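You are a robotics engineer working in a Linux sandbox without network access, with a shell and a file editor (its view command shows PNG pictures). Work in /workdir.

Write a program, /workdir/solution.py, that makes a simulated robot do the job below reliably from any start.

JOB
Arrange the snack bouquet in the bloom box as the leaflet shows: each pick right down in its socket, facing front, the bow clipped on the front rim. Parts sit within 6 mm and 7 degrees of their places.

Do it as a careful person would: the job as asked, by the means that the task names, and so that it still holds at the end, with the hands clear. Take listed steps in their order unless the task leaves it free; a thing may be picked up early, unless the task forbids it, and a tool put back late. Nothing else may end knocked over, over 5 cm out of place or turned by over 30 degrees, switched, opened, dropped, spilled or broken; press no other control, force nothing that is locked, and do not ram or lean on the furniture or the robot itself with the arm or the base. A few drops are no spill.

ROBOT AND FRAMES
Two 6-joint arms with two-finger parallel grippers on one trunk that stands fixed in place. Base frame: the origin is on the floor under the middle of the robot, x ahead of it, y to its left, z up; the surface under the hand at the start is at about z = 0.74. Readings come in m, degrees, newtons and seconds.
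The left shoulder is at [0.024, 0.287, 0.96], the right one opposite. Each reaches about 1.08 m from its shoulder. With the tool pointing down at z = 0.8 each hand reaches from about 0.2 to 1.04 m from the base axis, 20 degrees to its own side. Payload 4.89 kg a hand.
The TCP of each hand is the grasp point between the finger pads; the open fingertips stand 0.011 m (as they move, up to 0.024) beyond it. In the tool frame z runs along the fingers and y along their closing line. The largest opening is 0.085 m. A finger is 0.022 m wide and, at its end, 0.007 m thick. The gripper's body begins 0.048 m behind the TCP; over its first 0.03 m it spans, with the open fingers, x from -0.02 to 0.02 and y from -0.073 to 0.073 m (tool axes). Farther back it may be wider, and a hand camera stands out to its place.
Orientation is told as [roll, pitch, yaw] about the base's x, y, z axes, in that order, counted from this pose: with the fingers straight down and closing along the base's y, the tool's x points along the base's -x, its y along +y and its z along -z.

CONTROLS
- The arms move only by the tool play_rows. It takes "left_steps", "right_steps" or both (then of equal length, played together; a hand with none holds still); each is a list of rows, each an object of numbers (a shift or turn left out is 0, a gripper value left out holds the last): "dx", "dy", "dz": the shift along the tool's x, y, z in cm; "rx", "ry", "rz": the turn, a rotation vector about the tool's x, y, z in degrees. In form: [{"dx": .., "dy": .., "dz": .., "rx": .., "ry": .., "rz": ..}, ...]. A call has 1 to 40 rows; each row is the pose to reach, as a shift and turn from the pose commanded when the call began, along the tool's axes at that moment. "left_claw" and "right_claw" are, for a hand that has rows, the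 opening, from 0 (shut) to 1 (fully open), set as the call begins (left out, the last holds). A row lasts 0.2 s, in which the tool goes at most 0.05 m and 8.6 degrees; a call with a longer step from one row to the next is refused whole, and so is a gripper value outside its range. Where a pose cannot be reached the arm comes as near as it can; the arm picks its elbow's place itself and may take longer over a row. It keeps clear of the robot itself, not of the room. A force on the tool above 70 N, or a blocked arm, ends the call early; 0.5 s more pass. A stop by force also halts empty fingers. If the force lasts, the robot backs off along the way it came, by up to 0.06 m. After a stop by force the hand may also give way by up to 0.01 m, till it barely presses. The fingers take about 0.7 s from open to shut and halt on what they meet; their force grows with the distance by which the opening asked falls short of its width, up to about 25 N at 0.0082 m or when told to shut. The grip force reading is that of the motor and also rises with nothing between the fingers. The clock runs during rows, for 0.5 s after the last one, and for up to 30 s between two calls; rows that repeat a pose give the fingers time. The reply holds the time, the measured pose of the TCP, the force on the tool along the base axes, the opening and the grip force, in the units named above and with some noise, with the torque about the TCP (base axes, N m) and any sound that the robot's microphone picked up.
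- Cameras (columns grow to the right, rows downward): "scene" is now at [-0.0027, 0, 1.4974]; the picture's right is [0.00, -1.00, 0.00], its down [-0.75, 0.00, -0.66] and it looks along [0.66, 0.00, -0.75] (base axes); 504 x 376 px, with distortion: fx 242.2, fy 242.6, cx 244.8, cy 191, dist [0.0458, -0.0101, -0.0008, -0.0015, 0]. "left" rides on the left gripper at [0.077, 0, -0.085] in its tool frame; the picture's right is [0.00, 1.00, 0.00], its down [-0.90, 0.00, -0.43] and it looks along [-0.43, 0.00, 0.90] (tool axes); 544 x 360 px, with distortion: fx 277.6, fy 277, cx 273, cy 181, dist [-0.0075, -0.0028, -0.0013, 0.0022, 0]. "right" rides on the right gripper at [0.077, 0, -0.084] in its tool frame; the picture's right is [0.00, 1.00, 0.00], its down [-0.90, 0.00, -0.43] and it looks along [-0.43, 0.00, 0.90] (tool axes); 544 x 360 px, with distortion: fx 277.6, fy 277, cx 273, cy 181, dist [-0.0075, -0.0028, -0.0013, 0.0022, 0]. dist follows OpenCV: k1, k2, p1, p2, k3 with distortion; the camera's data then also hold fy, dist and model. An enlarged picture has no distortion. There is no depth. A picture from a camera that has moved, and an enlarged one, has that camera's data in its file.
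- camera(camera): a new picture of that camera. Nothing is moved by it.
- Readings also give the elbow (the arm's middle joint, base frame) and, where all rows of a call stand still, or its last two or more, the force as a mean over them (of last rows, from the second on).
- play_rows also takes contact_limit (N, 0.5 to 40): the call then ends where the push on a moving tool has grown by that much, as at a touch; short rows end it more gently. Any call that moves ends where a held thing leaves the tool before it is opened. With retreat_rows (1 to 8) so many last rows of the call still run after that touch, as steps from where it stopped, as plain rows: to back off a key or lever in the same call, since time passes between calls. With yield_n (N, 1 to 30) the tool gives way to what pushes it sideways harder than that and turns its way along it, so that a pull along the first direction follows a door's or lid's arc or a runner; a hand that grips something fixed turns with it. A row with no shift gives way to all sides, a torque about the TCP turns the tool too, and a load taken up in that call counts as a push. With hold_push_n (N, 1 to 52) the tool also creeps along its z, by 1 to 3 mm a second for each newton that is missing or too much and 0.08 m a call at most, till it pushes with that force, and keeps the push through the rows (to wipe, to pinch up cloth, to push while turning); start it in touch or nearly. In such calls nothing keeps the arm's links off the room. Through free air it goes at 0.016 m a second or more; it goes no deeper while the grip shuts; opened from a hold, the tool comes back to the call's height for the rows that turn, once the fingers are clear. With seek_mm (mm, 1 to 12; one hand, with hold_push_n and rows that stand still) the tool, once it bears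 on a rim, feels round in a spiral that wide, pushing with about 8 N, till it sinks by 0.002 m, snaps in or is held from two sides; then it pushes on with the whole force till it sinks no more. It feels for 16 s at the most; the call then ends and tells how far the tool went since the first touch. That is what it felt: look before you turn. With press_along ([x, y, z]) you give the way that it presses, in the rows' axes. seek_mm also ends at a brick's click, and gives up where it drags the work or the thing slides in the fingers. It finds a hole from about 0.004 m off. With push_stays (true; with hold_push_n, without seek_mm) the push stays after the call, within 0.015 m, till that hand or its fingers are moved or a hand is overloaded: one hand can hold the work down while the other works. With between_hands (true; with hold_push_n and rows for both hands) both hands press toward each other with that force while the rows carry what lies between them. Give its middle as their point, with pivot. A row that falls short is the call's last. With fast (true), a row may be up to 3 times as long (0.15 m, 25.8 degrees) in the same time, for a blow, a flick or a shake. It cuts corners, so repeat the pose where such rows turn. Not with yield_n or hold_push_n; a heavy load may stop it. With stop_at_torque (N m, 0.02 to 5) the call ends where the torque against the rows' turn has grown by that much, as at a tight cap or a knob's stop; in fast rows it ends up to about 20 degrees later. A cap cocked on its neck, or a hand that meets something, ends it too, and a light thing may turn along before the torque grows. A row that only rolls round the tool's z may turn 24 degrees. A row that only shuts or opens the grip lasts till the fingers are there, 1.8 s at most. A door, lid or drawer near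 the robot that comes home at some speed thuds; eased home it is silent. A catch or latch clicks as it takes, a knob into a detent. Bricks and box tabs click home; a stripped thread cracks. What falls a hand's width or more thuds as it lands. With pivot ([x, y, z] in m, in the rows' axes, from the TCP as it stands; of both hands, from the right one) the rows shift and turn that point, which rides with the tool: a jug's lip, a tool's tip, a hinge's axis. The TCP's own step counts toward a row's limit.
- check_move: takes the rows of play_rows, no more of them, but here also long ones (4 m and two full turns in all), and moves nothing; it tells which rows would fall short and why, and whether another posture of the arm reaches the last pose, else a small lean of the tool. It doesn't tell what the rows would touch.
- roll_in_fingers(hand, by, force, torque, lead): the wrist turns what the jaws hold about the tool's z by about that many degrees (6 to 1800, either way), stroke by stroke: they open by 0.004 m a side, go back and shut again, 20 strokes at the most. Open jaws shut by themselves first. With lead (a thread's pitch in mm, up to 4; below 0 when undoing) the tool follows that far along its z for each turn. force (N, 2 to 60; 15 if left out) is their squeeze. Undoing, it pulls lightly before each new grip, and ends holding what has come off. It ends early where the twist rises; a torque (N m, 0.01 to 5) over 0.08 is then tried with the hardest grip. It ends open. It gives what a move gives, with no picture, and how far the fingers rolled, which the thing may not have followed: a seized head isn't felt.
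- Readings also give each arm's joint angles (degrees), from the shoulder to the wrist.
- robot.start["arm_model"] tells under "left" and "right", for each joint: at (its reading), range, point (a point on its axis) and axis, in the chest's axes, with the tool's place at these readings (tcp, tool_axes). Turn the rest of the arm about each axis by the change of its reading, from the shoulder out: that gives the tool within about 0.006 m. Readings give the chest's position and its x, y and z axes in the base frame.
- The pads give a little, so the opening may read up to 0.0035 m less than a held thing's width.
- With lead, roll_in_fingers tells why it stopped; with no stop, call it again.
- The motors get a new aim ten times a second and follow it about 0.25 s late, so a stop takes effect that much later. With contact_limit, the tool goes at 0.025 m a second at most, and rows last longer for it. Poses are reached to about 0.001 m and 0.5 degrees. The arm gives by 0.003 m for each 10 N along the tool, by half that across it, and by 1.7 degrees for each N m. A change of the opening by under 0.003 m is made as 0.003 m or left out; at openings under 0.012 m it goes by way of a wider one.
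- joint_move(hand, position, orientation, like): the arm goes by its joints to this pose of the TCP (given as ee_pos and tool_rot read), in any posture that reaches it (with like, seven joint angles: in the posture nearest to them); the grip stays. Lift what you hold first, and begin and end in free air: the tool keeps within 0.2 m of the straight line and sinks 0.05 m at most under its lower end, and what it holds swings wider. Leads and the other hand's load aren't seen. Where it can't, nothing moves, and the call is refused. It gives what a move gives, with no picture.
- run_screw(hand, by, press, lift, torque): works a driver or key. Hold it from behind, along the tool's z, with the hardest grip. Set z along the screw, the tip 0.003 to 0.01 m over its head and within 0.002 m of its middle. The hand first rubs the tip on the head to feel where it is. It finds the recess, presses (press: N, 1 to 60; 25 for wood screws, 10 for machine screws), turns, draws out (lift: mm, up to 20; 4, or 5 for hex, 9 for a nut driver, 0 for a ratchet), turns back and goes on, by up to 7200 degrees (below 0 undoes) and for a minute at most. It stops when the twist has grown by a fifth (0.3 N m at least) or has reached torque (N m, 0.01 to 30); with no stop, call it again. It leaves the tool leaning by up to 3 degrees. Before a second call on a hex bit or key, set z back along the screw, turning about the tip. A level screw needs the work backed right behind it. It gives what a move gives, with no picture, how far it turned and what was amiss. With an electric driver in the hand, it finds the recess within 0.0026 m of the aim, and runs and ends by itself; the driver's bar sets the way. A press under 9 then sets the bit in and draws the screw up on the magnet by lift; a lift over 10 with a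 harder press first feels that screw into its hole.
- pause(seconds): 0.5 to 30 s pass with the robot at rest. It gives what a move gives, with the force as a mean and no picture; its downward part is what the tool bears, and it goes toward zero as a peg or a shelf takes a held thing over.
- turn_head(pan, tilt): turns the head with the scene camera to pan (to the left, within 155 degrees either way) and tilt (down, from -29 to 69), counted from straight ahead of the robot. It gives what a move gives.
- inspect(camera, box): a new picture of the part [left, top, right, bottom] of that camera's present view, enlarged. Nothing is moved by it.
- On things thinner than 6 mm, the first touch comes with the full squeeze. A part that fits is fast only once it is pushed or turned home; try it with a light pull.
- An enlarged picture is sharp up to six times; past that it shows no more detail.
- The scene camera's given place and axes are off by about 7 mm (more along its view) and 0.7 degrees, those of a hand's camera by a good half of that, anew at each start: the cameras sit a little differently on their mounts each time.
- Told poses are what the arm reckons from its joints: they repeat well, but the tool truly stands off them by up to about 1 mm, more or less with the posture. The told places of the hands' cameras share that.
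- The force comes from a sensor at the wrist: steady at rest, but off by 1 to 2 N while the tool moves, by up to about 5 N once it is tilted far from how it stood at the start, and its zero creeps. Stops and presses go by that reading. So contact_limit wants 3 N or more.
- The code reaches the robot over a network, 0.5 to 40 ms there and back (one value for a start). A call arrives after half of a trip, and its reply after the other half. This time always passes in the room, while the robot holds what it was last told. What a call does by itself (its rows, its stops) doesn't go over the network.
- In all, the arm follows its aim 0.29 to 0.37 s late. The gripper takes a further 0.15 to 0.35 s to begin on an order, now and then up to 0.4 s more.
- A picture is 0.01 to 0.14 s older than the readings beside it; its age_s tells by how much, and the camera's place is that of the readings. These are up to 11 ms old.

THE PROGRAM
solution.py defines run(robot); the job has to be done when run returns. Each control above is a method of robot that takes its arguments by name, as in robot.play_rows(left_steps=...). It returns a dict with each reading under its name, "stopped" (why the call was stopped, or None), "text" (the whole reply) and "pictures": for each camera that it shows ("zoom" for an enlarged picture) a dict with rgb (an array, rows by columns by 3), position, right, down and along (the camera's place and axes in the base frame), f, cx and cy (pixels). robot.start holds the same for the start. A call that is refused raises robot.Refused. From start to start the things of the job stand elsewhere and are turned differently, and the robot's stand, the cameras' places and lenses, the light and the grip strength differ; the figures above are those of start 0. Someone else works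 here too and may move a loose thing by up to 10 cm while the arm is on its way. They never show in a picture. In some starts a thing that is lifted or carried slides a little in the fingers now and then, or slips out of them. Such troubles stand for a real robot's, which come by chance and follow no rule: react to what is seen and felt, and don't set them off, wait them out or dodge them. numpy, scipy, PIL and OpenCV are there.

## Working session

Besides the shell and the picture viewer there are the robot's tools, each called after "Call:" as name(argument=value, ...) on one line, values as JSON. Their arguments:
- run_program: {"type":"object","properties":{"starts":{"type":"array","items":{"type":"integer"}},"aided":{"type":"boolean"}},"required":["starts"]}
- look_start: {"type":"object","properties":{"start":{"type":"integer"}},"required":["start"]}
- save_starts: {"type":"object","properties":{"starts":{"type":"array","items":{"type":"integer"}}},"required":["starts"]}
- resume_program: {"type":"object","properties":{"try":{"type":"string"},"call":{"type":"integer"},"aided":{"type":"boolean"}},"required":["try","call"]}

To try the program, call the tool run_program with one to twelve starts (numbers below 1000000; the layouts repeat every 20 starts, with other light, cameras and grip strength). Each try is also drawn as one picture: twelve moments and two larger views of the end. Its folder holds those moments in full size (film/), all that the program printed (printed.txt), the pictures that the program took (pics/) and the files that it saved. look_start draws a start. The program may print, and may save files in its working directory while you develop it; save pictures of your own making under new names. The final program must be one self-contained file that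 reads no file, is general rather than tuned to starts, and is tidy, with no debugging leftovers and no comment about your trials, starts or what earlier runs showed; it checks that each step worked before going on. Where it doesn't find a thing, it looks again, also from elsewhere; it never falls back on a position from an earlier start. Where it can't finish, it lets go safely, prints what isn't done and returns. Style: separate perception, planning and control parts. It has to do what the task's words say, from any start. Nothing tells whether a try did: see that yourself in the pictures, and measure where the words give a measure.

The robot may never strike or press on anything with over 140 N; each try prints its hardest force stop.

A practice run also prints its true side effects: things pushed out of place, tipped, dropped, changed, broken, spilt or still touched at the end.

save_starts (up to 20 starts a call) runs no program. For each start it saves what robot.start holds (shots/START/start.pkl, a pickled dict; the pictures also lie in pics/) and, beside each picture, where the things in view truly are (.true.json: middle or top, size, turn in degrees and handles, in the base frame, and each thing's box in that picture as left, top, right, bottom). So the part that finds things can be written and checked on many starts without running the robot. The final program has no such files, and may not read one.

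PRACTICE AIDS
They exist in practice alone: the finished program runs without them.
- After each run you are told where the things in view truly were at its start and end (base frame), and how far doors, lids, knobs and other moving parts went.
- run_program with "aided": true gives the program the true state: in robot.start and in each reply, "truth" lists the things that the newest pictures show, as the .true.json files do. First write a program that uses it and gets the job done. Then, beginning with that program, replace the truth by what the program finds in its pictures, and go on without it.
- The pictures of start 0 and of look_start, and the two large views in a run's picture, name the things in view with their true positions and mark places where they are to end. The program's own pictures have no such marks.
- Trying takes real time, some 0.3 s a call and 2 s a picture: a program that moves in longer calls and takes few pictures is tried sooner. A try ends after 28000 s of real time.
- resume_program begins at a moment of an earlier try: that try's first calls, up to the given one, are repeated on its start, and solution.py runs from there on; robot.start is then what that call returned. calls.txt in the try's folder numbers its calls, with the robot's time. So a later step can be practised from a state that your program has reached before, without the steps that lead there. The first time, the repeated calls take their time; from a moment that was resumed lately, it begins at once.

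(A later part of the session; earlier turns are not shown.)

```bash
cd /workdir && cat src/00*.py src/10*.py src/20*.py
```

```text
"""Arrange the snack bouquet in the bloom box, in the order that the leaflet gives.

The file has five parts: geometry, models, perception, planning and control.
Lengths are in metres, angles in degrees and poses are 4 x 4 matrices, unless said otherwise.
"""
import contextlib
import copy
import itertools
from dataclasses import dataclass

import cv2
import numpy as np
from scipy.sparse.csgraph import dijkstra
from scipy.spatial.transform import Rotation

MM = 0.001

# ======================================================================================
# Geometry
# ======================================================================================

CORNERS = np.array(list(itertools.product((-1, 1), repeat=3)), float)


def pose(position=(0, 0, 0), axes=np.eye(3)):
    T = np.eye(4)
    T[:3, :3], T[:3, 3] = axes, position
    return T


def shift(x=0.0, y=0.0, z=0.0):
    return pose((x, y, z))


def twist(v):
    """Pose(s) from a shift and a rotation vector in radians."""
    v = np.asarray(v, float)
    T = np.tile(np.eye(4), v.shape[:-1] + (1, 1))
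    T[..., :3, :3] = Rotation.from_rotvec(v[..., 3:].reshape(-1, 3)).as_matrix().reshape(v.shape[:-1] + (3, 3))
    T[..., :3, 3] = v[..., :3]
    return T


def turn(axis, angle):
    """Pose(s) turned about the x, y or z axis."""
    return twist(np.multiply.outer(np.radians(angle), np.eye(6)[3 + "xyz".index(axis)]))


def untwist(T):
    return np.concatenate([T[..., :3, 3], Rotation.from_matrix(T[..., :3, :3]).as_rotvec()], -1)


def inv(T):
    return np.linalg.inv(T)


def apply(T, points):
    return np.asarray(points, float) @ np.swapaxes(T[..., :3, :3], -1, -2) + (
        T[:3, 3] if T.ndim == 2 else T[..., None, :3, 3])


def unit(v):
    return v / np.maximum(np.linalg.norm(v, axis=-1, keepdims=True), 1e-12)


def apart(A, B):
    """Distance and angle between two poses."""
    d = untwist(inv(A) @ B)
    return np.linalg.norm(d[..., :3], axis=-1), np.degrees(np.linalg.norm(d[..., 3:], axis=-1))


def between(A, B, step=0.01, angle=3.0):
    """Poses on the straight way from A (left out) to B."""
    length, swing = apart(A, B)
    n = int(np.ceil(max(length / step, swing / angle, 1)))
    return A @ twist(untwist(inv(A) @ B) * np.linspace(1 / n, 1, n)[:, None])


class Solids:
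    """Cuboids, each with a pose, half sizes and the name of its colour."""

    def __init__(self, poses=(), halves=(), colours=()):
        self.poses = np.asarray(poses, float).reshape(-1, 4, 4)
        self.halves = np.asarray(halves, float).reshape(-1, 3)
        self.colours = np.asarray(colours, dtype="U8")

    def __len__(self):
        return len(self.halves)

    def __add__(self, other):
        return Solids(np.concatenate([self.poses, other.poses]), np.concatenate([self.halves, other.halves]),
                      np.concatenate([self.colours, other.colours]))

    def __getitem__(self, index):
        return Solids(self.poses[index], self.halves[index], self.colours[index])

    def at(self, T):
        return Solids(T @ self.poses, self.halves, self.colours)

    def only(self, *colours):
        return self[np.isin(self.colours, colours)]

    def grown(self, by):
        return Solids(self.poses, self.halves + by, self.colours)

    def blank(self):
        return Solids(self.poses, self.halves, [""] * len(self))

    def corners(self):
        return apply(self.poses, CORNERS * self.halves[:, None]).reshape(-1, 3)

    def distance(self, points):
        """Distance from each point to the nearest cuboid."""
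        nearest = np.full(len(points), np.inf)
        for T, half in zip(self.poses, self.halves):
            beyond = np.maximum(np.abs((points - T[:3, 3]) @ T[:3, :3]) - half, 0)
            nearest = np.minimum(nearest, np.linalg.norm(beyond, axis=1))
        return nearest

    def hits(self, origin, ends):
        """Where each ray first enters each cuboid, as a share of the way to its end (inf if it misses)."""
        axes = self.poses[:, :3, :3]
        start = np.einsum("ni,nij->nj", origin - self.poses[:, :3, 3], axes)[:, None]
        way = (ends - origin) @ axes
        way[np.abs(way) < 1e-12] = 1e-12
        a, b = (-self.halves[:, None] - start) / way, (self.halves[:, None] - start) / way
        enter, leave = np.minimum(a, b).max(2), np.maximum(a, b).min(2)
        return np.where((enter < leave) & (enter > 0), enter, np.inf)

    def hide(self, origin, points):
        return (self.hits(origin, points) < 1).any(0)


def join(parts):
    return sum(parts, Solids())


def block(x, y, z, colour=""):
    """A cuboid from its spans in millimetres; a single number spans that far to both sides."""
    spans = np.array([sorted(s) if np.ndim(s) else (-s, s) for s in (x, y, z)], float) * MM
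    return Solids(pose(spans.mean(1)), (spans[:, 1] - spans[:, 0]) / 2, [colour])


def disc(radius, y, z, colour):
    """An octagon about the y axis, at the height z (millimetres)."""
    return join(block(radius, y, 0.414 * radius, colour).at(shift(z=z * MM) @ turn("y", a))
                for a in (0, 45, 90, 135))


def gaps(poses, halves, fixed, limit):
    """Least gap, up to limit, from moving cuboids (states x cuboids) to fixed ones, for each state.

    Thick moving cuboids are an arm's links, and count as rounded.
    """
    least = np.full(len(poses), float(limit))
    radius = np.where(halves.min(1) > 0.035, halves.min(1), 0)
    reach = np.einsum("smij,mj->smi", np.abs(poses[..., :3, :3]), halves) + limit
    low, high = poses[..., :3, 3] - reach, poses[..., :3, 3] + reach
    size = np.einsum("nij,nj->ni", np.abs(fixed.poses[:, :3, :3]), fixed.halves)
    fixed_low, fixed_high = fixed.poses[:, :3, 3] - size, fixed.poses[:, :3, 3] + size
    m, n = np.nonzero(((low.min(0)[:, None] < fixed_high) & (high.max(0)[:, None] > fixed_low)).all(2))
    s, k = np.nonzero(((low[:, m] < fixed_high[n]) & (high[:, m] > fixed_low[n])).all(2))
    if len(s):
        A, B = poses[s, m[k]], fixed.poses[n[k]]
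        a, b = np.swapaxes(A[:, :3, :3], 1, 2), np.swapaxes(B[:, :3, :3], 1, 2)
        axes = np.concatenate([a, b, unit(np.cross(a[:, :, None], b[:, None]).reshape(-1, 9, 3))], 1)
        spread = (np.abs(axes @ A[:, :3, :3]) @ (halves - radius[:, None])[m[k], :, None] + radius[m[k], None, None]
                  + np.abs(axes @ B[:, :3, :3]) @ fixed.halves[n[k], :, None])
        gap = (np.abs(axes @ (A - B)[:, :3, 3:]) - spread)[..., 0]
        np.minimum.at(least, s, np.where(axes.any(2), gap, -np.inf).max(1))
    return least


# ======================================================================================
# Models: the things of the job and the robot (their figures are in millimetres)
# ======================================================================================

TABLE = 0.74


def spots(x, y, z):
    return np.array(list(itertools.product(np.atleast_1d(x), np.atleast_1d(y), np.atleast_1d(z))), float) * MM


def ring(x, y, z):
    """Points round a level rectangle."""
    along = np.linspace(-0.8, 0.8, 5)
    return np.concatenate([spots(x * along, (-y, y), z), spots((-x, x), y * along, z)])


def circle(radius, y, z, count=8):
    """Points round the y axis, at the height z."""
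    return apply(shift(z=z * MM) @ turn("y", np.arange(count) * 360 / count), spots(radius, y, 0))[:, 0]


def border(x, low, high):
    """Points round an upright card."""
    return np.vstack([spots((-x, x), -2, np.linspace(low, high, 7)[1:-1]), spots((-x / 2, x / 2), -2, (low, high))])


@dataclass(frozen=True, eq=False)
class Model:
    name: str
    solids: Solids
    pattern: list      # of (colour or colours from the front and the back, whether it is wanted there, points)


@dataclass(frozen=True, eq=False)
class Part(Model):
    head: np.ndarray   # points in the head
    foot: np.ndarray   # points in what goes into the seat
    signs: list        # the entries of a pattern that tell whether the part stands in a seat
    hold: np.ndarray   # the point that comes between the pads
    thickness: float   # in the grip
    opening: float     # of the fingers on their way to it
    way_in: tuple      # poses in the seat's frame: well clear of it, just over it, and halfway in


@dataclass(frozen=True, eq=False)
class Pick(Part):
    """A pick's origin is its tip; z runs to its head and its front looks along -y."""
    colour: str        # of the stick
    bare: float        # length of the stick below the head


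def make_pick(name, colour, body, front, marks, bare, stick, hold, thickness, opening):
    solids = block(3.5, 1.2, (0, 2), colour) + block(4, 1.5, (2, stick), colour) + body
    shaft, both = np.linspace(4, bare - 4, 6), (colour, colour)
    spine = (front, colour), True, spots(0, 0, np.linspace(bare + 5, stick - 6, 6))
    pattern = [(both, True, spots((-1.5, 1.5), 0, shaft)), (both, False, spots((-8, 8), 0, shaft)),
               (both, False, spots((-2, 2), 0, (-5, -8, -11))), spine] + marks
    signs = [(both, True, spots(0, 0, np.linspace(31, bare - 3, 6))), spine]
    return Pick(name, solids, pattern, marks[0][2], spots(0, 0, np.linspace(0, bare, 8)), signs,
                np.array([0, *hold]) * MM, thickness * MM, opening * MM, (shift(z=0.05), shift(z=0.037), shift(z=0.014)),
                colour, bare * MM)


def make_daisy(name, petals):
    marks = [((petals, petals), True, circle(13, -8, 70, 12)[np.arange(12) != 3]), (("edge", "edge"), True, circle(16, -9, 70)),
             (("pollen", "stem"), True, spots((-1, 1), -7, 70)), ((petals, "stem"), True, spots((-6, 6), -4, 70))]
    return make_pick(name, "stem", disc(21, (-14.5, -1.5), 70, ""), petals, marks, 49, 73, (-4, 73), 7, 30)


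def make_card(name, body, front, inside, outline, *figures):
    return make_pick(name, "stick", body, front, [((front, "plain"), True, inside), (("edge", "edge"), True, outline)], *figures)


def make_packet(name, half, low, high, colours, *figures):
    marks = [(colours, True, spots(np.array([-0.75, 0.75]) * half, -6, np.linspace(low + 6, high - 6, 7))),
             (("edge", "edge"), True, border(half - 1, low, high) - (0, 4 * MM, 0))]
    return make_pick(name, "stick", block(half, (-12.5, -1.5), (low, high)), colours[0], marks, low, *figures)


PINK_DAISY, WHITE_DAISY = make_daisy("pink daisy", "petal"), make_daisy("white daisy", "plain")
OWL = make_card("owl", block(17.5, (-2.5, -1.5), (50, 144)), "ink", spots((-8, 8), -2, (57, 70, 84, 103, 133)),
                border(14.5, 50, 142), 50, 113, (-2, 133), 1, 24)
GREETING = make_card("greeting", disc(29.5, (-2.5, -1.5), 103, ""), "blue", spots((-16, 16), -2, (90, 103, 116)),
                     circle(28.5, -2, 103, 14), 73, 115, (-0.5, 117), 4, 22)
MONEY = make_card("money", block(32.5, (-2.5, -1.5), (84, 236)), "note", spots((-20, 20), -2, (100, 140, 180, 220)),
                  border(32.5, 84, 236), 84, 198, (-2, 217), 1, 32)
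COCONUT = make_packet("coconut", 19, 57, 162, ("wrapper", "wrapper"), 128, (-5.5, 137), 14, 28)
WAFER = make_packet("wafer", 32, 68, 185, ("yellow", "yellow"), 148, (-7, 172), 11, 28)

# The bow's origin lies in its clip's slot, where the rim ends up.
LOOPS = spots((-20, -8, 0, 8, 20), -10, (-17, -11))
BOW = Part("bow", block(9, (-3.5, -1.8), (-26, 0), "clip") + block(9, (1.8, 3.7), (-16, 0), "clip")
           + block(9, (-3.5, 3.7), (0, 2.2), "clip")
           + join(block(5, (-14, -5.3), (0, length)).at(shift(z=-17 * MM) @ turn("y", side * angle))
                  for angle, length in ((27, 20), (72, 28), (108, 26)) for side in (-1, 1)),
           [("clip", True, LOOPS), ("clip", True, spots((-7, 7), (-2.6, 2.7), (-13, -6, 1))),
            ("clip", False, spots((-7, 7), 8, (4, 8))), ("clip", False, spots((-36, 36), -10, (-20, -10)))], LOOPS,
           spots((-8, 8), (-2, 3), (-16, -8, 0)), [("clip", True, LOOPS)], np.array([0, -4, -19]) * MM, 55 * MM, 72 * MM,
           (shift(0, -0.02, 0.021), shift(0, 0.0007, 0.02), shift(0, 0.0007, 0.004)))


def socket_at(x, row, lean):
    return shift(x * MM, (26 * row - 39) * MM, 37.7 * MM) @ turn("y", np.sign(x) * lean)


# The leaflet's steps: which pick goes where in the box, whose front looks along -y.
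LEAFLET = [
    [(PINK_DAISY, socket_at(-58, 0, 20)), (WHITE_DAISY, socket_at(-20, 0, 6)),
     (WHITE_DAISY, socket_at(20, 0, 6)), (PINK_DAISY, socket_at(58, 0, 20))],
    [(OWL, socket_at(-45, 1, 16)), (GREETING, socket_at(0, 1, 0)), (OWL, socket_at(45, 1, 16))],
    [(WAFER, socket_at(-24, 2, 9)), (WAFER, socket_at(24, 2, 9)),
     (COCONUT, socket_at(-66, 2, 24)), (COCONUT, socket_at(66, 2, 24))],
    [(MONEY, socket_at(-46, 3, 18)), (MONEY, socket_at(0, 3, 0)), (MONEY, socket_at(46, 3, 18))],
    [(BOW, shift(0, -54.5 * MM, 68 * MM))],
]
SOCKETS = [seat for step in LEAFLET[:-1] for _, seat in step]
BOX = Model(
    "bloom box",
    join(block(95, (53 * s, 56 * s), (36, 68), "box") + block((92 * s, 95 * s), 53, (36, 68), "box") for s in (-1, 1))
    + block(95, 56, (1, 35.9), "box") + block(95.3, 56.3, (0, 9)) + block(92, 53, (35, 36))
    + join(block(6.35, 3.7, (-4, 27.8), "socket").at(seat) for seat in SOCKETS),
    [("box", True, ring(93.5, 54.5, 60)), ("box", False, ring(70, 35, 66)), ("box", False, ring(112, 73, 0)),
     ("holder", True, np.concatenate([apply(seat, spots(0, 0, (16, 24))) for seat in SOCKETS]))])


def make_rack(name, columns):
    """A rack, and what stands in it from front to back in its left and right column."""
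    places = [(kind, shift(x * MM, (60 * row - 90) * MM, (60.5 if kind is BOW else 16) * MM))
              for x, column in zip((-48, 48), columns) for row, kind in enumerate(column)]
    sockets = [seat for kind, seat in places if kind is not BOW]
    solids = block(84.2, 111.3, (0, 14), "wood") + join(block(6.3, 3.7, (-3, 18.5), "holder").at(s) for s in sockets)
    solids += join(block(15, 1.5, (-44, 0)).at(seat) for kind, seat in places if kind is BOW)
    pattern = [("wood", True, np.concatenate([ring(75, 102, 14), spots((-20, 20), (-60, 0, 60), 14)])),
               ("wood", False, ring(97, 124, 7)),
               ("wood", False, np.concatenate([apply(seat, spots(0, 0, (4, 14))) for seat in sockets]))]
    return Model(name, solids, pattern), places


RACKS = [make_rack("flower rack", [(BOW, WHITE_DAISY, PINK_DAISY, OWL), (PINK_DAISY, WHITE_DAISY, GREETING, OWL)]),
         make_rack("snack rack", [(COCONUT, WAFER, MONEY, MONEY), (COCONUT, WAFER, MONEY)])]

FULL_GAP = 0.085
NUMB = 5 * MM  # the margin round the wrist, its camera and the links, whose touches are not felt
DOWN = turn("y", 180)
CAMERA = shift(0.0775, 0, -0.085) @ turn("y", -25.6) @ turn("z", 90)


def fingertip(gap):
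    """How far the fingertips stand beyond the TCP."""
    return (np.sqrt(57.15 ** 2 - (gap / MM / 2 - 5) ** 2) - 32) * MM


def link(start, end, width, thickness):
    """A bar between two points of the tool's y-z plane."""
    dy, dz = np.subtract(end, start)
    bar = block(width, thickness, (0, np.hypot(dy, dz) + thickness))
    return bar.at(shift(0, start[0] * MM, start[1] * MM) @ turn("x", np.degrees(np.arctan2(-dy, dz))))


def gripper(gap):
    pad, tip = gap / MM / 2, fingertip(gap) / MM
    knuckle = np.interp(pad, (0, 15, 42.5), (56, 61, 65)), np.interp(pad, (0, 15, 42.5), (-62, -69, -85))
    finger = (block(11, (pad, pad + 7), (tip - 8, tip)) + block(11, (pad, pad + 11), (tip - 22, tip - 8))
              + block(12, (pad, pad + 15), (tip - 48, tip - 22)) + link(knuckle, (pad + 22, tip - 46), 14, 7)
              + link((12.7, -77), (pad + 7.7, tip - 46), 19.5, 6) + link((31, -88), knuckle, 14, 8))
    numb = (block(42, 42, (-304, -76)) + block((-55, -30), 18, (-121, -84))
            + block((66, 100), 15, (-116, -82)) + block((37, 70), 8, (-130, -100)))
    return finger + finger.at(turn("z", 180)) + block(20, 44, (-101, -48)) + numb.grown(NUMB)


class Arm:
    """The kinematics of one arm."""
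    UPPER, LOWER, INSET, WRIST, HAND = 0.425, 0.392, 0.134, 0.1, 0.242
    LOW, HIGH = np.array([-120, -45, 14, -50, 20, -171]), np.array([120, 105, 156, 215, 160, 171])

    def __init__(self, side):
        self.sign = 1 if side == "left" else -1
        self.base = shift(0.06, 0.42 * self.sign, 0.96)
        inward = -self.sign
        self.links = (block(62, (70 * inward, 205 * inward), (-62, 487)) + block(42, (-35 * inward, 49 * inward), (-50, 434))
                      + block(42, (-56 * inward, 168 * inward), 42) + block((-52, 152), 42, 42)).grown(NUMB)

    def frames(self, q):
        """Poses of the four links and of the tool."""
        q, g = np.moveaxis(q, -1, 0), self.sign
        upper = self.base @ turn("z", -g * q[0]) @ turn("y", q[1])
        lower = upper @ shift(z=self.UPPER) @ turn("y", q[2])
        first = lower @ shift(z=self.LOWER) @ turn("y", -q[3])
        second = first @ shift(y=-g * self.INSET)
        tool = second @ shift(self.WRIST) @ turn("x", g * (q[4] - 90)) @ turn("z", g * q[5]) @ DOWN @ shift(z=self.HAND)
        return np.stack([upper, lower, first, second, tool], -3)

    def tool(self, q):
        return self.frames(q)[..., -1, :, :]

    def joints(self, T):
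        """Joint angles for tool poses, elbow up; nan where they are out of reach."""
        g, x, z = self.sign, T[..., :3, 0], T[..., :3, 2]
        wrist = T[..., :3, 3] - self.HAND * z - self.base[:3, 3]
        with np.errstate(invalid="ignore"):
            heading = (np.arctan2(wrist[..., 1], wrist[..., 0])
                       + g * np.arcsin(self.INSET / np.hypot(wrist[..., 0], wrist[..., 1])))
            c, s = np.cos(heading), np.sin(heading)
            pitch = np.arctan2(-z[..., 0] * c - z[..., 1] * s, -z[..., 2])
            w = np.stack([np.cos(pitch) * c, np.cos(pitch) * s, -np.sin(pitch)], -1)
            wrist = wrist - self.WRIST * w
            u, v = wrist[..., 0] * c + wrist[..., 1] * s, wrist[..., 2]
            elbow = np.arccos((u * u + v * v - self.UPPER ** 2 - self.LOWER ** 2) / (2 * self.UPPER * self.LOWER))
            shoulder = np.arctan2(u, v) - np.arctan2(self.LOWER * np.sin(elbow), self.UPPER + self.LOWER * np.cos(elbow))
            sway = np.arccos(g * (z[..., 0] * s - z[..., 1] * c))
            roll = np.arctan2(g * (x * np.cross(z, w)).sum(-1), -(x * w).sum(-1))
        return np.degrees(np.stack([-g * heading, shoulder, elbow, shoulder + elbow - pitch, sway, roll], -1))

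    def allows(self, q):
        return ((q >= self.LOW) & (q <= self.HIGH)).all(-1)


class Thing:
    """A model at its place: on the table, or riding on a carrier (a rack, the box or a hand)."""

    def __init__(self, model, local, carrier=None):
        self.model, self.local, self.carrier = model, local, carrier
        self.misses, self.pinched = 0, False  # of its seat; whether it is held below its head

    @property
    def pose(self):
        return self.local if self.carrier is None else self.carrier.pose @ self.local

    def solids(self):
        return self.model.solids.at(self.pose)

    def pass_to(self, carrier):
        self.local, self.carrier = self.pose if carrier is None else inv(carrier.pose) @ self.pose, carriercat: 'src/00*.py': No such file or directory
```

```bash
cd /workdir && cat src/30*.py
```

```text
# ======================================================================================
# Perception
# ======================================================================================

# Each colour is one or more ranges: middle hue, its spread, least and most saturation, least and most brightness.
COLOURS = {
    "socket": [(203, 36, 0.16, 9, 0, 9)], "holder": [(228, 50, 0.16, 9, 0, 9)], "stem": [(248, 22, 0.3, 9, 0, 9)],
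    "yellow": [(272, 12, 0.6, 9, 0, 9)], "pollen": [(280, 18, 0.3, 9, 0.2, 9)], "stick": [(287, 10, 0.25, 1.1, 0.15, 9)],
    "wood": [(306, 15, 0.22, 1.0, 0.1, 9)], "box": [(12, 34, 0.11, 0.6, 0.1, 9)], "petal": [(27, 24, 0.35, 9, 0.1, 9)],
    "note": [(35, 45, 0.07, 0.6, 0.2, 9)], "clip": [(56, 20, 0.4, 9, 0, 9)], "blue": [(147, 30, 0.25, 9, 0.1, 9)],
    "wrapper": [(60, 45, 0.055, 9, 0.15, 9), (200, 40, 0.07, 0.4, 0.4, 9)], "plain": [(0, 999, 0, 0.16, 0.35, 9)],
    "ink": [(0, 999, 0, 0.3, 0, 0.55), (115, 50, 0.15, 9, 0, 9)],
}
LEVEL = np.array([1, 1, 0, 0, 0, 1.0])
RANDOM = np.random.default_rng(0)


def spread_of(distance, angle):
    return np.concatenate([np.broadcast_to(distance, 3), np.radians(np.broadcast_to(angle, 3))])


def ramp(value, zero, one):
    return np.clip((value - zero) / (one - zero + 1e-9), 0, 1)


def sample(image, pixels):
    """The image at pixels (rows x columns x 2), and 0 outside it."""
    return np.concatenate([cv2.remap(image, part.astype(np.float32), None, cv2.INTER_LINEAR)
                           for part in np.array_split(pixels, 1 + len(pixels) // 30000)])


def white_of(rgb):
    """The colour that the brighter grey parts of a picture have, or None."""
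    pixels = cv2.blur(rgb, (3, 3))[::3, ::3].reshape(-1, 3) + 8.0
    grey = pixels[(np.abs(np.log(pixels / pixels[:, 1:2])).max(1) < 0.22) & (pixels[:, 1] > 70) & (pixels.max(1) < 258)]
    if len(grey) < 0.1 * len(pixels):
        return None
    return np.median(grey[grey[:, 1] >= np.percentile(grey[:, 1], 40)], 0)


class Camera:
    """What is learnt about a camera: how it sits on its mount, and its colour cast."""

    def __init__(self):
        self.mount, self.casts = np.eye(4), []

    def balanced(self, rgb):
        white = white_of(rgb)
        if white is not None:
            self.casts.append(white / white[1])
        cast = np.median(self.casts, 0) if self.casts else np.ones(3)
        return ((rgb + 8.0) / cast / (190 if white is None else white[1])).astype(np.float32)


class View:
    """An undistorted picture, with the camera's pose and the solids that may stand in its way."""

    def __init__(self, picture, camera, known, slack=0.4 * MM):
        axes = Rotation.from_matrix(np.column_stack([picture[k] for k in ("right", "down", "along")])).as_matrix()
        self.told, self.camera, self.known, self.slack = pose(picture["position"], axes), camera, known, slack
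        self.f, self.centre = picture["f"], np.array([picture["cx"], picture["cy"]])
        self.image = cv2.GaussianBlur(camera.balanced(picture["rgb"]), (0, 0), 0.8)
        red, blue = (np.log(self.image[..., k] / self.image[..., 1]) for k in (0, 2))
        self.hue, self.saturation = np.degrees(np.arctan2(blue, red)), np.hypot(red, blue)
        self.maps = {}
        self.free = self.outside(known)

    @property
    def pose(self):
        return self.told @ self.camera.mount

    def pixels(self, local):
        """Where points of the camera's frame show."""
        return np.clip(self.f * local[..., :2] / np.maximum(local[..., 2:], 1e-4) + self.centre, -9e3, 9e3)

    def project(self, points):
        return self.pixels(apply(inv(self.pose), points))

    def outside(self, solids):
        """A map that is 1 where none of the solids shows."""
        free = np.ones(self.hue.shape, np.float32)
        for corners in apply(inv(self.pose) @ solids.poses, CORNERS * solids.halves[:, None]):
            if corners[:, 2].min() > 0.004:
                cv2.fillConvexPoly(free, cv2.convexHull(np.round(self.pixels(corners)).astype(np.int32)), 0)
        return free

    def masked(self, solids):
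        """This view, with the parts left out where the solids show."""
        view = copy.copy(self)
        view.free, view.maps = self.free * self.outside(solids), {}
        return view

    def colour(self, name):
        """A map from 0 to 1 of a colour, or of the nearness of an edge."""
        if name == "edge" and name not in self.maps:
            smooth = cv2.GaussianBlur(np.log(self.image), (0, 0), 0.8)
            steep = np.hypot(*np.gradient(smooth, axis=(0, 1))).max(2)
            self.maps[name] = cv2.dilate(ramp(steep, 0.012, 0.024), np.ones((3, 3)))
        if name not in self.maps:
            brightness = self.image.max(2)
            self.maps[name] = np.max([
                ramp(np.abs((self.hue - hue + 180) % 360 - 180), spread, 0.55 * spread)
                * ramp(self.saturation, 0.8 * least - 1e-3, 1.2 * least) * ramp(self.saturation, 1.15 * most, 0.85 * most)
                * ramp(brightness, 0.8 * dark, 1.2 * dark) * ramp(brightness, 1.2 * bright, 0.8 * bright)
                for hue, spread, least, most, dark, bright in COLOURS[name]], 0)
        return self.maps[name].astype(np.float32, copy=False)

    def evidence(self, name, blur):
        """Two channels, blurred by so many pixels: the colour where the view is free, and where it is free."""
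        key = name, int(np.ceil(blur))
        if key not in self.maps:
            self.maps[key] = cv2.GaussianBlur(np.dstack([self.colour(name) * self.free, self.free]), (0, 0), key[1])
        return self.maps[key]


def sides(colours, T):
    """The colours of a pattern's entry, each with how far a camera that has the model at T can see it."""
    if isinstance(colours, str):
        return [(colours, np.ones(T.shape[:-2]))]
    front = (T[..., :3, 1] * unit(T[..., :3, 3])).sum(-1)
    return [(name, ramp(sign * front, 0.1, 0.3)) for name, sign in zip(colours, (1, -1))]


def likeness(views, pattern, poses, blur):
    """From 0 to 1, how well the pictures show the pattern at each of the poses."""
    if len(poses) > 20000:
        return np.concatenate([likeness(views, pattern, part, blur) for part in np.array_split(poses, 1 + len(poses) // 20000)])
    cameras = [(inv(view.pose) @ poses).astype(np.float32) for view in views]
    score = np.ones(len(poses))
    for colours, wanted, points in pattern:
        total = 0
        for view, T in zip(views, cameras):
            pixels, width = view.pixels(apply(T, points)), blur * view.f / max(np.median(T[:, 2, 3]), 0.1)
            for name, weight in sides(colours, T):
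                total = total + weight * sample(view.evidence(name, width), pixels).sum(1).T
        found, seen = total
        doubt = 0.1 * len(points) * len(views)
        score *= 0.03 + 0.97 * ((found if wanted else seen - found) + (0.1 if wanted else 0.7) * doubt) / (seen + doubt)
    return score


def likeliest(views, pattern, poses, blur, count):
    return poses[np.argsort(-likeness(views, pattern, poses, blur))[:count]]


def search(views, pattern, guesses, spread, keep=24):
    """The best pose and its likeness: the best guesses are shaken, by less and less."""
    blur = spread[0] / 2
    best, middle = likeliest(views, pattern, guesses, blur, keep), pose(pattern[0][2].mean(0))
    for scale in (1, 0.8, 0.6, 0.4, 0.25, 0.15):
        steps = RANDOM.normal(size=(len(best), 2400 // len(best), 6)) * spread * scale
        steps[:, 0] = 0
        tries = best[:, None] @ middle @ twist(steps) @ inv(middle)
        scores = likeness(views, pattern, tries.reshape(-1, 4, 4), blur * scale).reshape(tries.shape[:2])
        order = np.argsort(-scores.max(1))[:max(3, 2 * len(best) // 3)]
        best = tries[order, scores.argmax(1)[order]]
    return best[0], scores.max()


def edge_points(solids, step):
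    """Points on the coloured cuboids' edges: place, direction, the normals of both faces, and the cuboid."""
    rows = []
    for index in np.flatnonzero(solids.colours != ""):
        T, half = solids.poses[index], solids.halves[index]
        for a, sign_b, sign_c in itertools.product(range(3), (-1, 1), (-1, 1)):
            b, c, n = (a + 1) % 3, (a + 2) % 3, int(np.clip(2 * half[a] / step, 1, 30))
            along, one, other = T[:3, a], sign_b * T[:3, b], sign_c * T[:3, c]
            rows += [(T[:3, 3] + half[b] * one + half[c] * other + t * half[a] * along, along, one, other, index)
                     for t in (2 * np.arange(n) + 1) / n - 1]
    return [np.array(column) for column in zip(*rows)]


def outline(solids, edges, others, eye):
    """Those edge points that part their colour from another one, with the directions across the edge."""
    points, along, one, other, index = edges
    rays = points - eye
    turning = ((one * rays).sum(1) < 0) != ((other * rays).sum(1) < 0)
    across = unit(np.cross(along, rays))
    across *= np.sign((across * (one + other)).sum(1, keepdims=True))
    points, across, index = points[turning], across[turning], index[turning]
    inner, outer = solids.hits(eye, points - 0.1 * MM * across), solids.hits(eye, points + 1.2 * MM * across)
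    ours = (inner.argmin(0) == index) & ((solids.colours[outer.argmin(0)] != solids.colours[index])
                                         | np.isinf(outer.min(0)))
    points, across, index = points[ours], across[ours], index[ours]
    seen = ~others.hide(eye, points)
    return points[seen], across[seen], solids.colours[index[seen]]


def match_edges(view, local, across, colours, reach):
    """For outline points in the camera's frame: the edge's normal and its offset in pixels (nan if there is none)."""
    pixels = view.pixels(local)
    normals = unit(view.pixels(local + 1e-4 * across) - pixels)
    span = int(np.ceil(2 * reach)) + 8
    t = np.arange(-span, span + 1) / 2
    lines = pixels[:, None] + normals[:, None] * t[:, None]
    colour = np.zeros(lines.shape[:2])
    for name in set(colours):
        colour[colours == name] = sample(view.colour(name), lines[colours == name])
    profile = sample(view.image, lines)
    slope = np.linalg.norm(profile[:, 2:] - profile[:, :-2], axis=2)
    before, here, after = slope[:, 6:-8], slope[:, 7:-7], slope[:, 8:-6]
    n = here.shape[1]
    contrast = np.max([colour[:, k:k + n] for k in (3, 5)], 0) - np.mean([colour[:, k:k + n] for k in (14, 16)], 0)
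    peak = (here >= before) & (here > after) & (contrast > 0.3) & (here > 0.008)
    score = peak * contrast * np.sqrt(here) * np.exp(-0.7 * (t[8:-8] / reach) ** 2)
    at = np.arange(len(local)), score.argmax(1)
    offset = t[8:-8][at[1]] + 0.25 * (before - after)[at] / np.minimum((before + after - 2 * here)[at], -1e-9)
    return normals, np.where(score[at] > 0, offset, np.nan)


@dataclass
class Fit:
    pose: np.ndarray
    mount: np.ndarray    # correction of the camera's mount
    share: float         # of the visible outline that the pictures bear out
    count: int           # of the points that they bear out
    doubt: np.ndarray    # standard deviations of the pose


def fit(views, solids, guess, spread, reach, mount_spread=np.zeros(6), step=3 * MM):
    """Lay the solids' outline on the pictures' edges, looking for them within reach of the guess."""
    edges = edge_points(solids, step)
    sigma = np.concatenate([spread, mount_spread, np.repeat([view.slack for view in views], 3)])
    state = np.zeros(len(sigma))
    for width in np.geomspace(reach, 0.6 * MM, 7):
        T, normal, gradient = guess @ twist(sigma[:6] * state[:6]), np.eye(len(sigma)), -state
        visible = count = 0
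        for k, view in enumerate(views):
            own = slice(12 + 3 * k, 15 + 3 * k)
            camera = inv(T) @ view.pose @ twist(sigma[6:12] * state[6:12]) @ pose(sigma[own] * state[own])
            points, across, colours = outline(solids, edges, view.known.at(inv(T)), camera[:3, 3])
            local = apply(inv(camera), points)
            pixels = view.pixels(local)
            inside = ((pixels > 6) & (pixels < np.array(view.hue.shape[::-1]) - 7)).all(1)
            if not inside.any():
                continue
            points, local, colours = points[inside], local[inside], colours[inside]
            window = np.clip(width * view.f / np.median(local[:, 2]), 1.5, 40)
            normals, offset = match_edges(view, local, across[inside] @ camera[:3, :3], colours, 1.5 * window)
            pull = np.column_stack([normals, -(normals * local[:, :2]).sum(1) / local[:, 2]]) * view.f / local[:, 2:]
            turned = pull @ camera[:3, :3].T
            J = np.zeros((len(points), len(sigma)))
            J[:, :12], J[:, own] = np.hstack([turned, np.cross(points, turned), -pull, -np.cross(local, pull)]), -pull
            J *= sigma
            weight = np.nan_to_num(1 / (1 + (offset / window) ** 2) ** 2) / max(1.0, window / 3) ** 2
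            normal += J.T @ (weight[:, None] * J)
            gradient = gradient + J.T @ (weight * np.nan_to_num(offset))
            visible, count = visible + len(points), count + int((np.abs(offset) < window).sum())
        state = state + np.linalg.solve(normal, gradient)
    doubt = sigma[:6] * np.sqrt(np.diag(np.linalg.inv(normal))[:6])
    return Fit(guess @ twist(sigma[:6] * state[:6]), twist(sigma[6:12] * state[6:12]), count / max(visible, 1), count, doubt)


def on_table(xs, ys, heights=(0,)):
    return np.array(list(itertools.product(xs, ys, TABLE + np.asarray(heights))))


def around(place, radius, step, heights=(0,)):
    offsets = np.arange(-radius, radius + step / 2, step)
    return on_table(place[0] + offsets, place[1] + offsets, heights)


def placed(points, turns=np.eye(4)[None]):
    """Each of the poses in turns, shifted to each of the points."""
    T = np.repeat(turns[None], len(points), 0)
    T[..., :3, 3] += points[:, None]
    return T.reshape(-1, 4, 4)


def likely_points(views, pattern, points, blur, count):
    """The points at which a pattern that does not depend on the turn suits best."""
    return likeliest(views, pattern, placed(points), blur, count)[:, :3, 3]


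def find_stand(views, model, load, places, headings=range(0, 360, 6)):
    """The pose and likeness of the box or a rack, with the given load, near one of the places."""
    plain_to_see = {BOW: "clip", WAFER: "yellow"}
    pattern = model.pattern + [(plain_to_see[part.model], True, apply(part.local, part.model.head)) for part in load
                               if part.model in plain_to_see][:2]
    name, _, points = model.pattern[0]
    patch = apply(turn("z", np.arange(0, 360, 30)), spots((45, 70), 0, points[:, 2].mean() / MM)).reshape(-1, 3)
    guesses = placed(likely_points(views, [(name, True, patch)], places, 0.015, 1500), turn("z", headings))
    return search(views, pattern, guesses, spread_of(0.007, 4) * LEVEL, keep=40)


def find_loose(views, kind, place, radius):
    """The pose and likeness of a pick that lies, leans or stands near the place: first its stick, then its head."""
    thin = [(kind.colour, True, spots(0, 0, 0)), (kind.colour, False, ring(10, 10, 0)[::2])]
    points = likely_points(views, thin, around(place, radius, 0.003, np.arange(0.002, 0.11, 0.005)), 0.002, 1200)
    turns = turn("z", np.arange(0, 360, 8))[:, None] @ turn("x", np.arange(0, 136, 15)) @ shift(z=-0.6 * kind.bare)
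    sticks = placed(points, turns.reshape(-1, 4, 4))
    sticks = sticks[apply(sticks, [(0, 0, 0), (0, 0, kind.hold[2])])[..., 2].min(1) > TABLE - 0.008]
    sticks = likeliest(views, [(kind.colour, True, kind.foot[2:-1])], sticks, 0.002, 30000)
    sticks = likeliest(views, kind.pattern[:3], sticks, 0.002, 3000)
    guesses = (sticks[:, None] @ turn("z", np.arange(0, 360, 45))).reshape(-1, 4, 4)
    return search(views, kind.pattern, guesses, spread_of(0.003, (4, 3, 10)), keep=48)


def find_slid(views, part):
    """The fit of a part that may have slid along its own z."""
    spread = spread_of((0.0007, 0.0004, 0.002), 1)
    return max((fit(views, part.model.solids, part.pose @ shift(z=z), spread, 0.002, step=MM)
                for z in np.arange(-0.003, 0.016, 0.003)), key=lambda found: found.count)


def find_held(views, part, tool, gap):
    """The pose of a part in the fingers, where it may have slid between the pads; None if it doesn't show."""
    pads, guesses = tool @ shift(z=fingertip(gap) - 0.012), part.pose[None]
    if part.pinched:  # the pads set its stick square, one way round or another
        closing = tool[:3, 1] @ part.pose[:3, :3]
        guesses = part.pose @ turn("z", np.degrees(np.arctan2(closing[1], closing[0])) + np.arange(0, 360, 90))
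    slides = RANDOM.normal(size=(6000, 6)) * spread_of((0.009, 0.002, 0.009), (3, 12, 3)) * RANDOM.random((6000, 1))
    guesses = ((pads @ twist(slides) @ inv(pads))[:, None] @ guesses).reshape(-1, 4, 4)
    searched, score = search(views, part.model.pattern, guesses, spread_of(0.002, (2, 2, 0)))
    solids, spread = squeezed(part.model, gap), spread_of(0.003, (4, 4, 1))
    starts = [searched] if part.pinched else [searched, part.pose, shift(z=-0.005) @ part.pose]
    rough = max((fit(views, solids, start, spread, 0.003, step=MM) for start in starts), key=lambda found: found.count)
    found = fit(views, solids, rough.pose, spread, 0.0015, step=MM)
    if part.pinched:
        return None if score < 0.03 else found.pose if found.share > 0.55 else searched
    return found.pose if found.share > 0.4 else None


def squeezed(kind, gap):
    """A part's solids in the grip: a daisy is pressed flat."""
    solids = kind.solids.at(np.eye(4)).grown(0)
    if kind in (PINK_DAISY, WHITE_DAISY) and abs(gap - kind.thickness) < 0.003:
        solids.poses[:, 1, 3] *= 0.5
        solids.halves[:, 1] *= 0.5
    return solids


def presence(views, part, screen):
    """How much of what should show of a part does show, from 0 to 1. What can't be seen counts in its favour."""
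    leans = turn("y", np.arange(-4, 5))[:, None] @ turn("x", np.arange(-3, 4, 1.5))
    poses = part.pose @ leans.reshape(-1, 4, 4)
    found, seen = np.full(len(poses), 2.0), 2.0
    for view, (colours, _, points) in itertools.product(views, part.model.signs):
        pixels = view.project(apply(part.pose, points))
        clear = ((pixels > 0) & (pixels < view.hue.shape[::-1])).all(1)
        clear &= ~(view.known + screen).hide(view.pose[:3, 3], apply(part.pose, points))
        for name, weight in sides(colours, inv(view.pose) @ part.pose):
            if name != "plain":
                found += weight * sample(view.colour(name), view.project(apply(poses, points))) @ clear
                seen += weight * clear.sum()
    return found.max() / seen


def surface_points(views):
    """Points of whatever has a texture, in the first view's frame, from pictures taken a little apart."""
    def detail(view):
        grey = np.log(view.image.mean(2))
        return grey - cv2.GaussianBlur(grey, (0, 0), 3)

    def lens(view):
        return np.array([[view.f, 0, view.centre[0]], [0, view.f, view.centre[1]], [0, 0, 1]])

    first, details = views[0], [detail(view) for view in views]
    nearness = np.linspace(1 / 1.1, 1 / 0.22, 110)
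    costs = np.zeros((len(nearness),) + first.hue.shape, np.float32)
    for view, image in zip(views[1:], details[1:]):
        T = inv(view.pose) @ first.pose
        for cost, w in zip(costs, nearness):
            H = lens(view) @ (T[:3, :3] + np.outer(T[:3, 3], (0, 0, w))) @ inv(lens(first))
            seen = cv2.warpPerspective(image, H, image.shape[::-1], flags=cv2.INTER_LINEAR | cv2.WARP_INVERSE_MAP)
            cost += cv2.blur((seen - details[0]) ** 2, (9, 9)) / (len(views) - 1)
    best, least, energy = costs.argmin(0), costs.min(0), cv2.blur(details[0] ** 2, (9, 9))
    costs[np.abs(np.arange(len(nearness))[:, None, None] - best) < 6] = np.inf
    sure = ((least < 0.3 * energy) & (costs.min(0) > 2.5 * least) & (best > 0) & (details[0] ** 2 > 0.5 * energy)
            & (energy > 0.02 ** 2) & (cv2.erode(first.free, np.ones((15, 15))) > 0))
    rows, columns = np.nonzero(sure)
    return np.column_stack([columns, rows, np.ones(len(rows))]) @ inv(lens(first)).T / nearness[best[sure], None]


def columns_under(points, cell=0.02):
    """Upright cuboids from the table up to the points, where enough of these lie together."""
    cells, index = np.unique(np.floor(points[:, :2] / cell), axis=0, return_inverse=True)
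    columns = []
    for k in range(len(cells)):
        members = points[index.ravel() == k]
        if len(members) >= 10:
            low, high = np.percentile(members[:, :2], (5, 95), axis=0)
            top = np.sort(members[:, 2])[-6]
            columns.append(Solids(shift(*(low + high) / 2, (TABLE + top) / 2), (*(high - low) / 2, (top - TABLE) / 2), [""]))
    return join(columns).grown(0.004)


def bare_places(views):
    """Places on the table near the robot with nothing round them, the barest first."""
    patch = apply(turn("z", np.arange(0, 360, 20)), spots((25, 55, 85, 110), 0, 0)).reshape(-1, 3)
    points = on_table(np.arange(0.3, 0.62, 0.04), np.arange(-0.24, 0.25, 0.04))
    score = likeness(views, [("plain", True, patch)], placed(points), 0.005)
    return points[np.argsort(0.3 * np.linalg.norm(points[:, :2] - (0.42, 0), axis=1) - score)[:12]]
```

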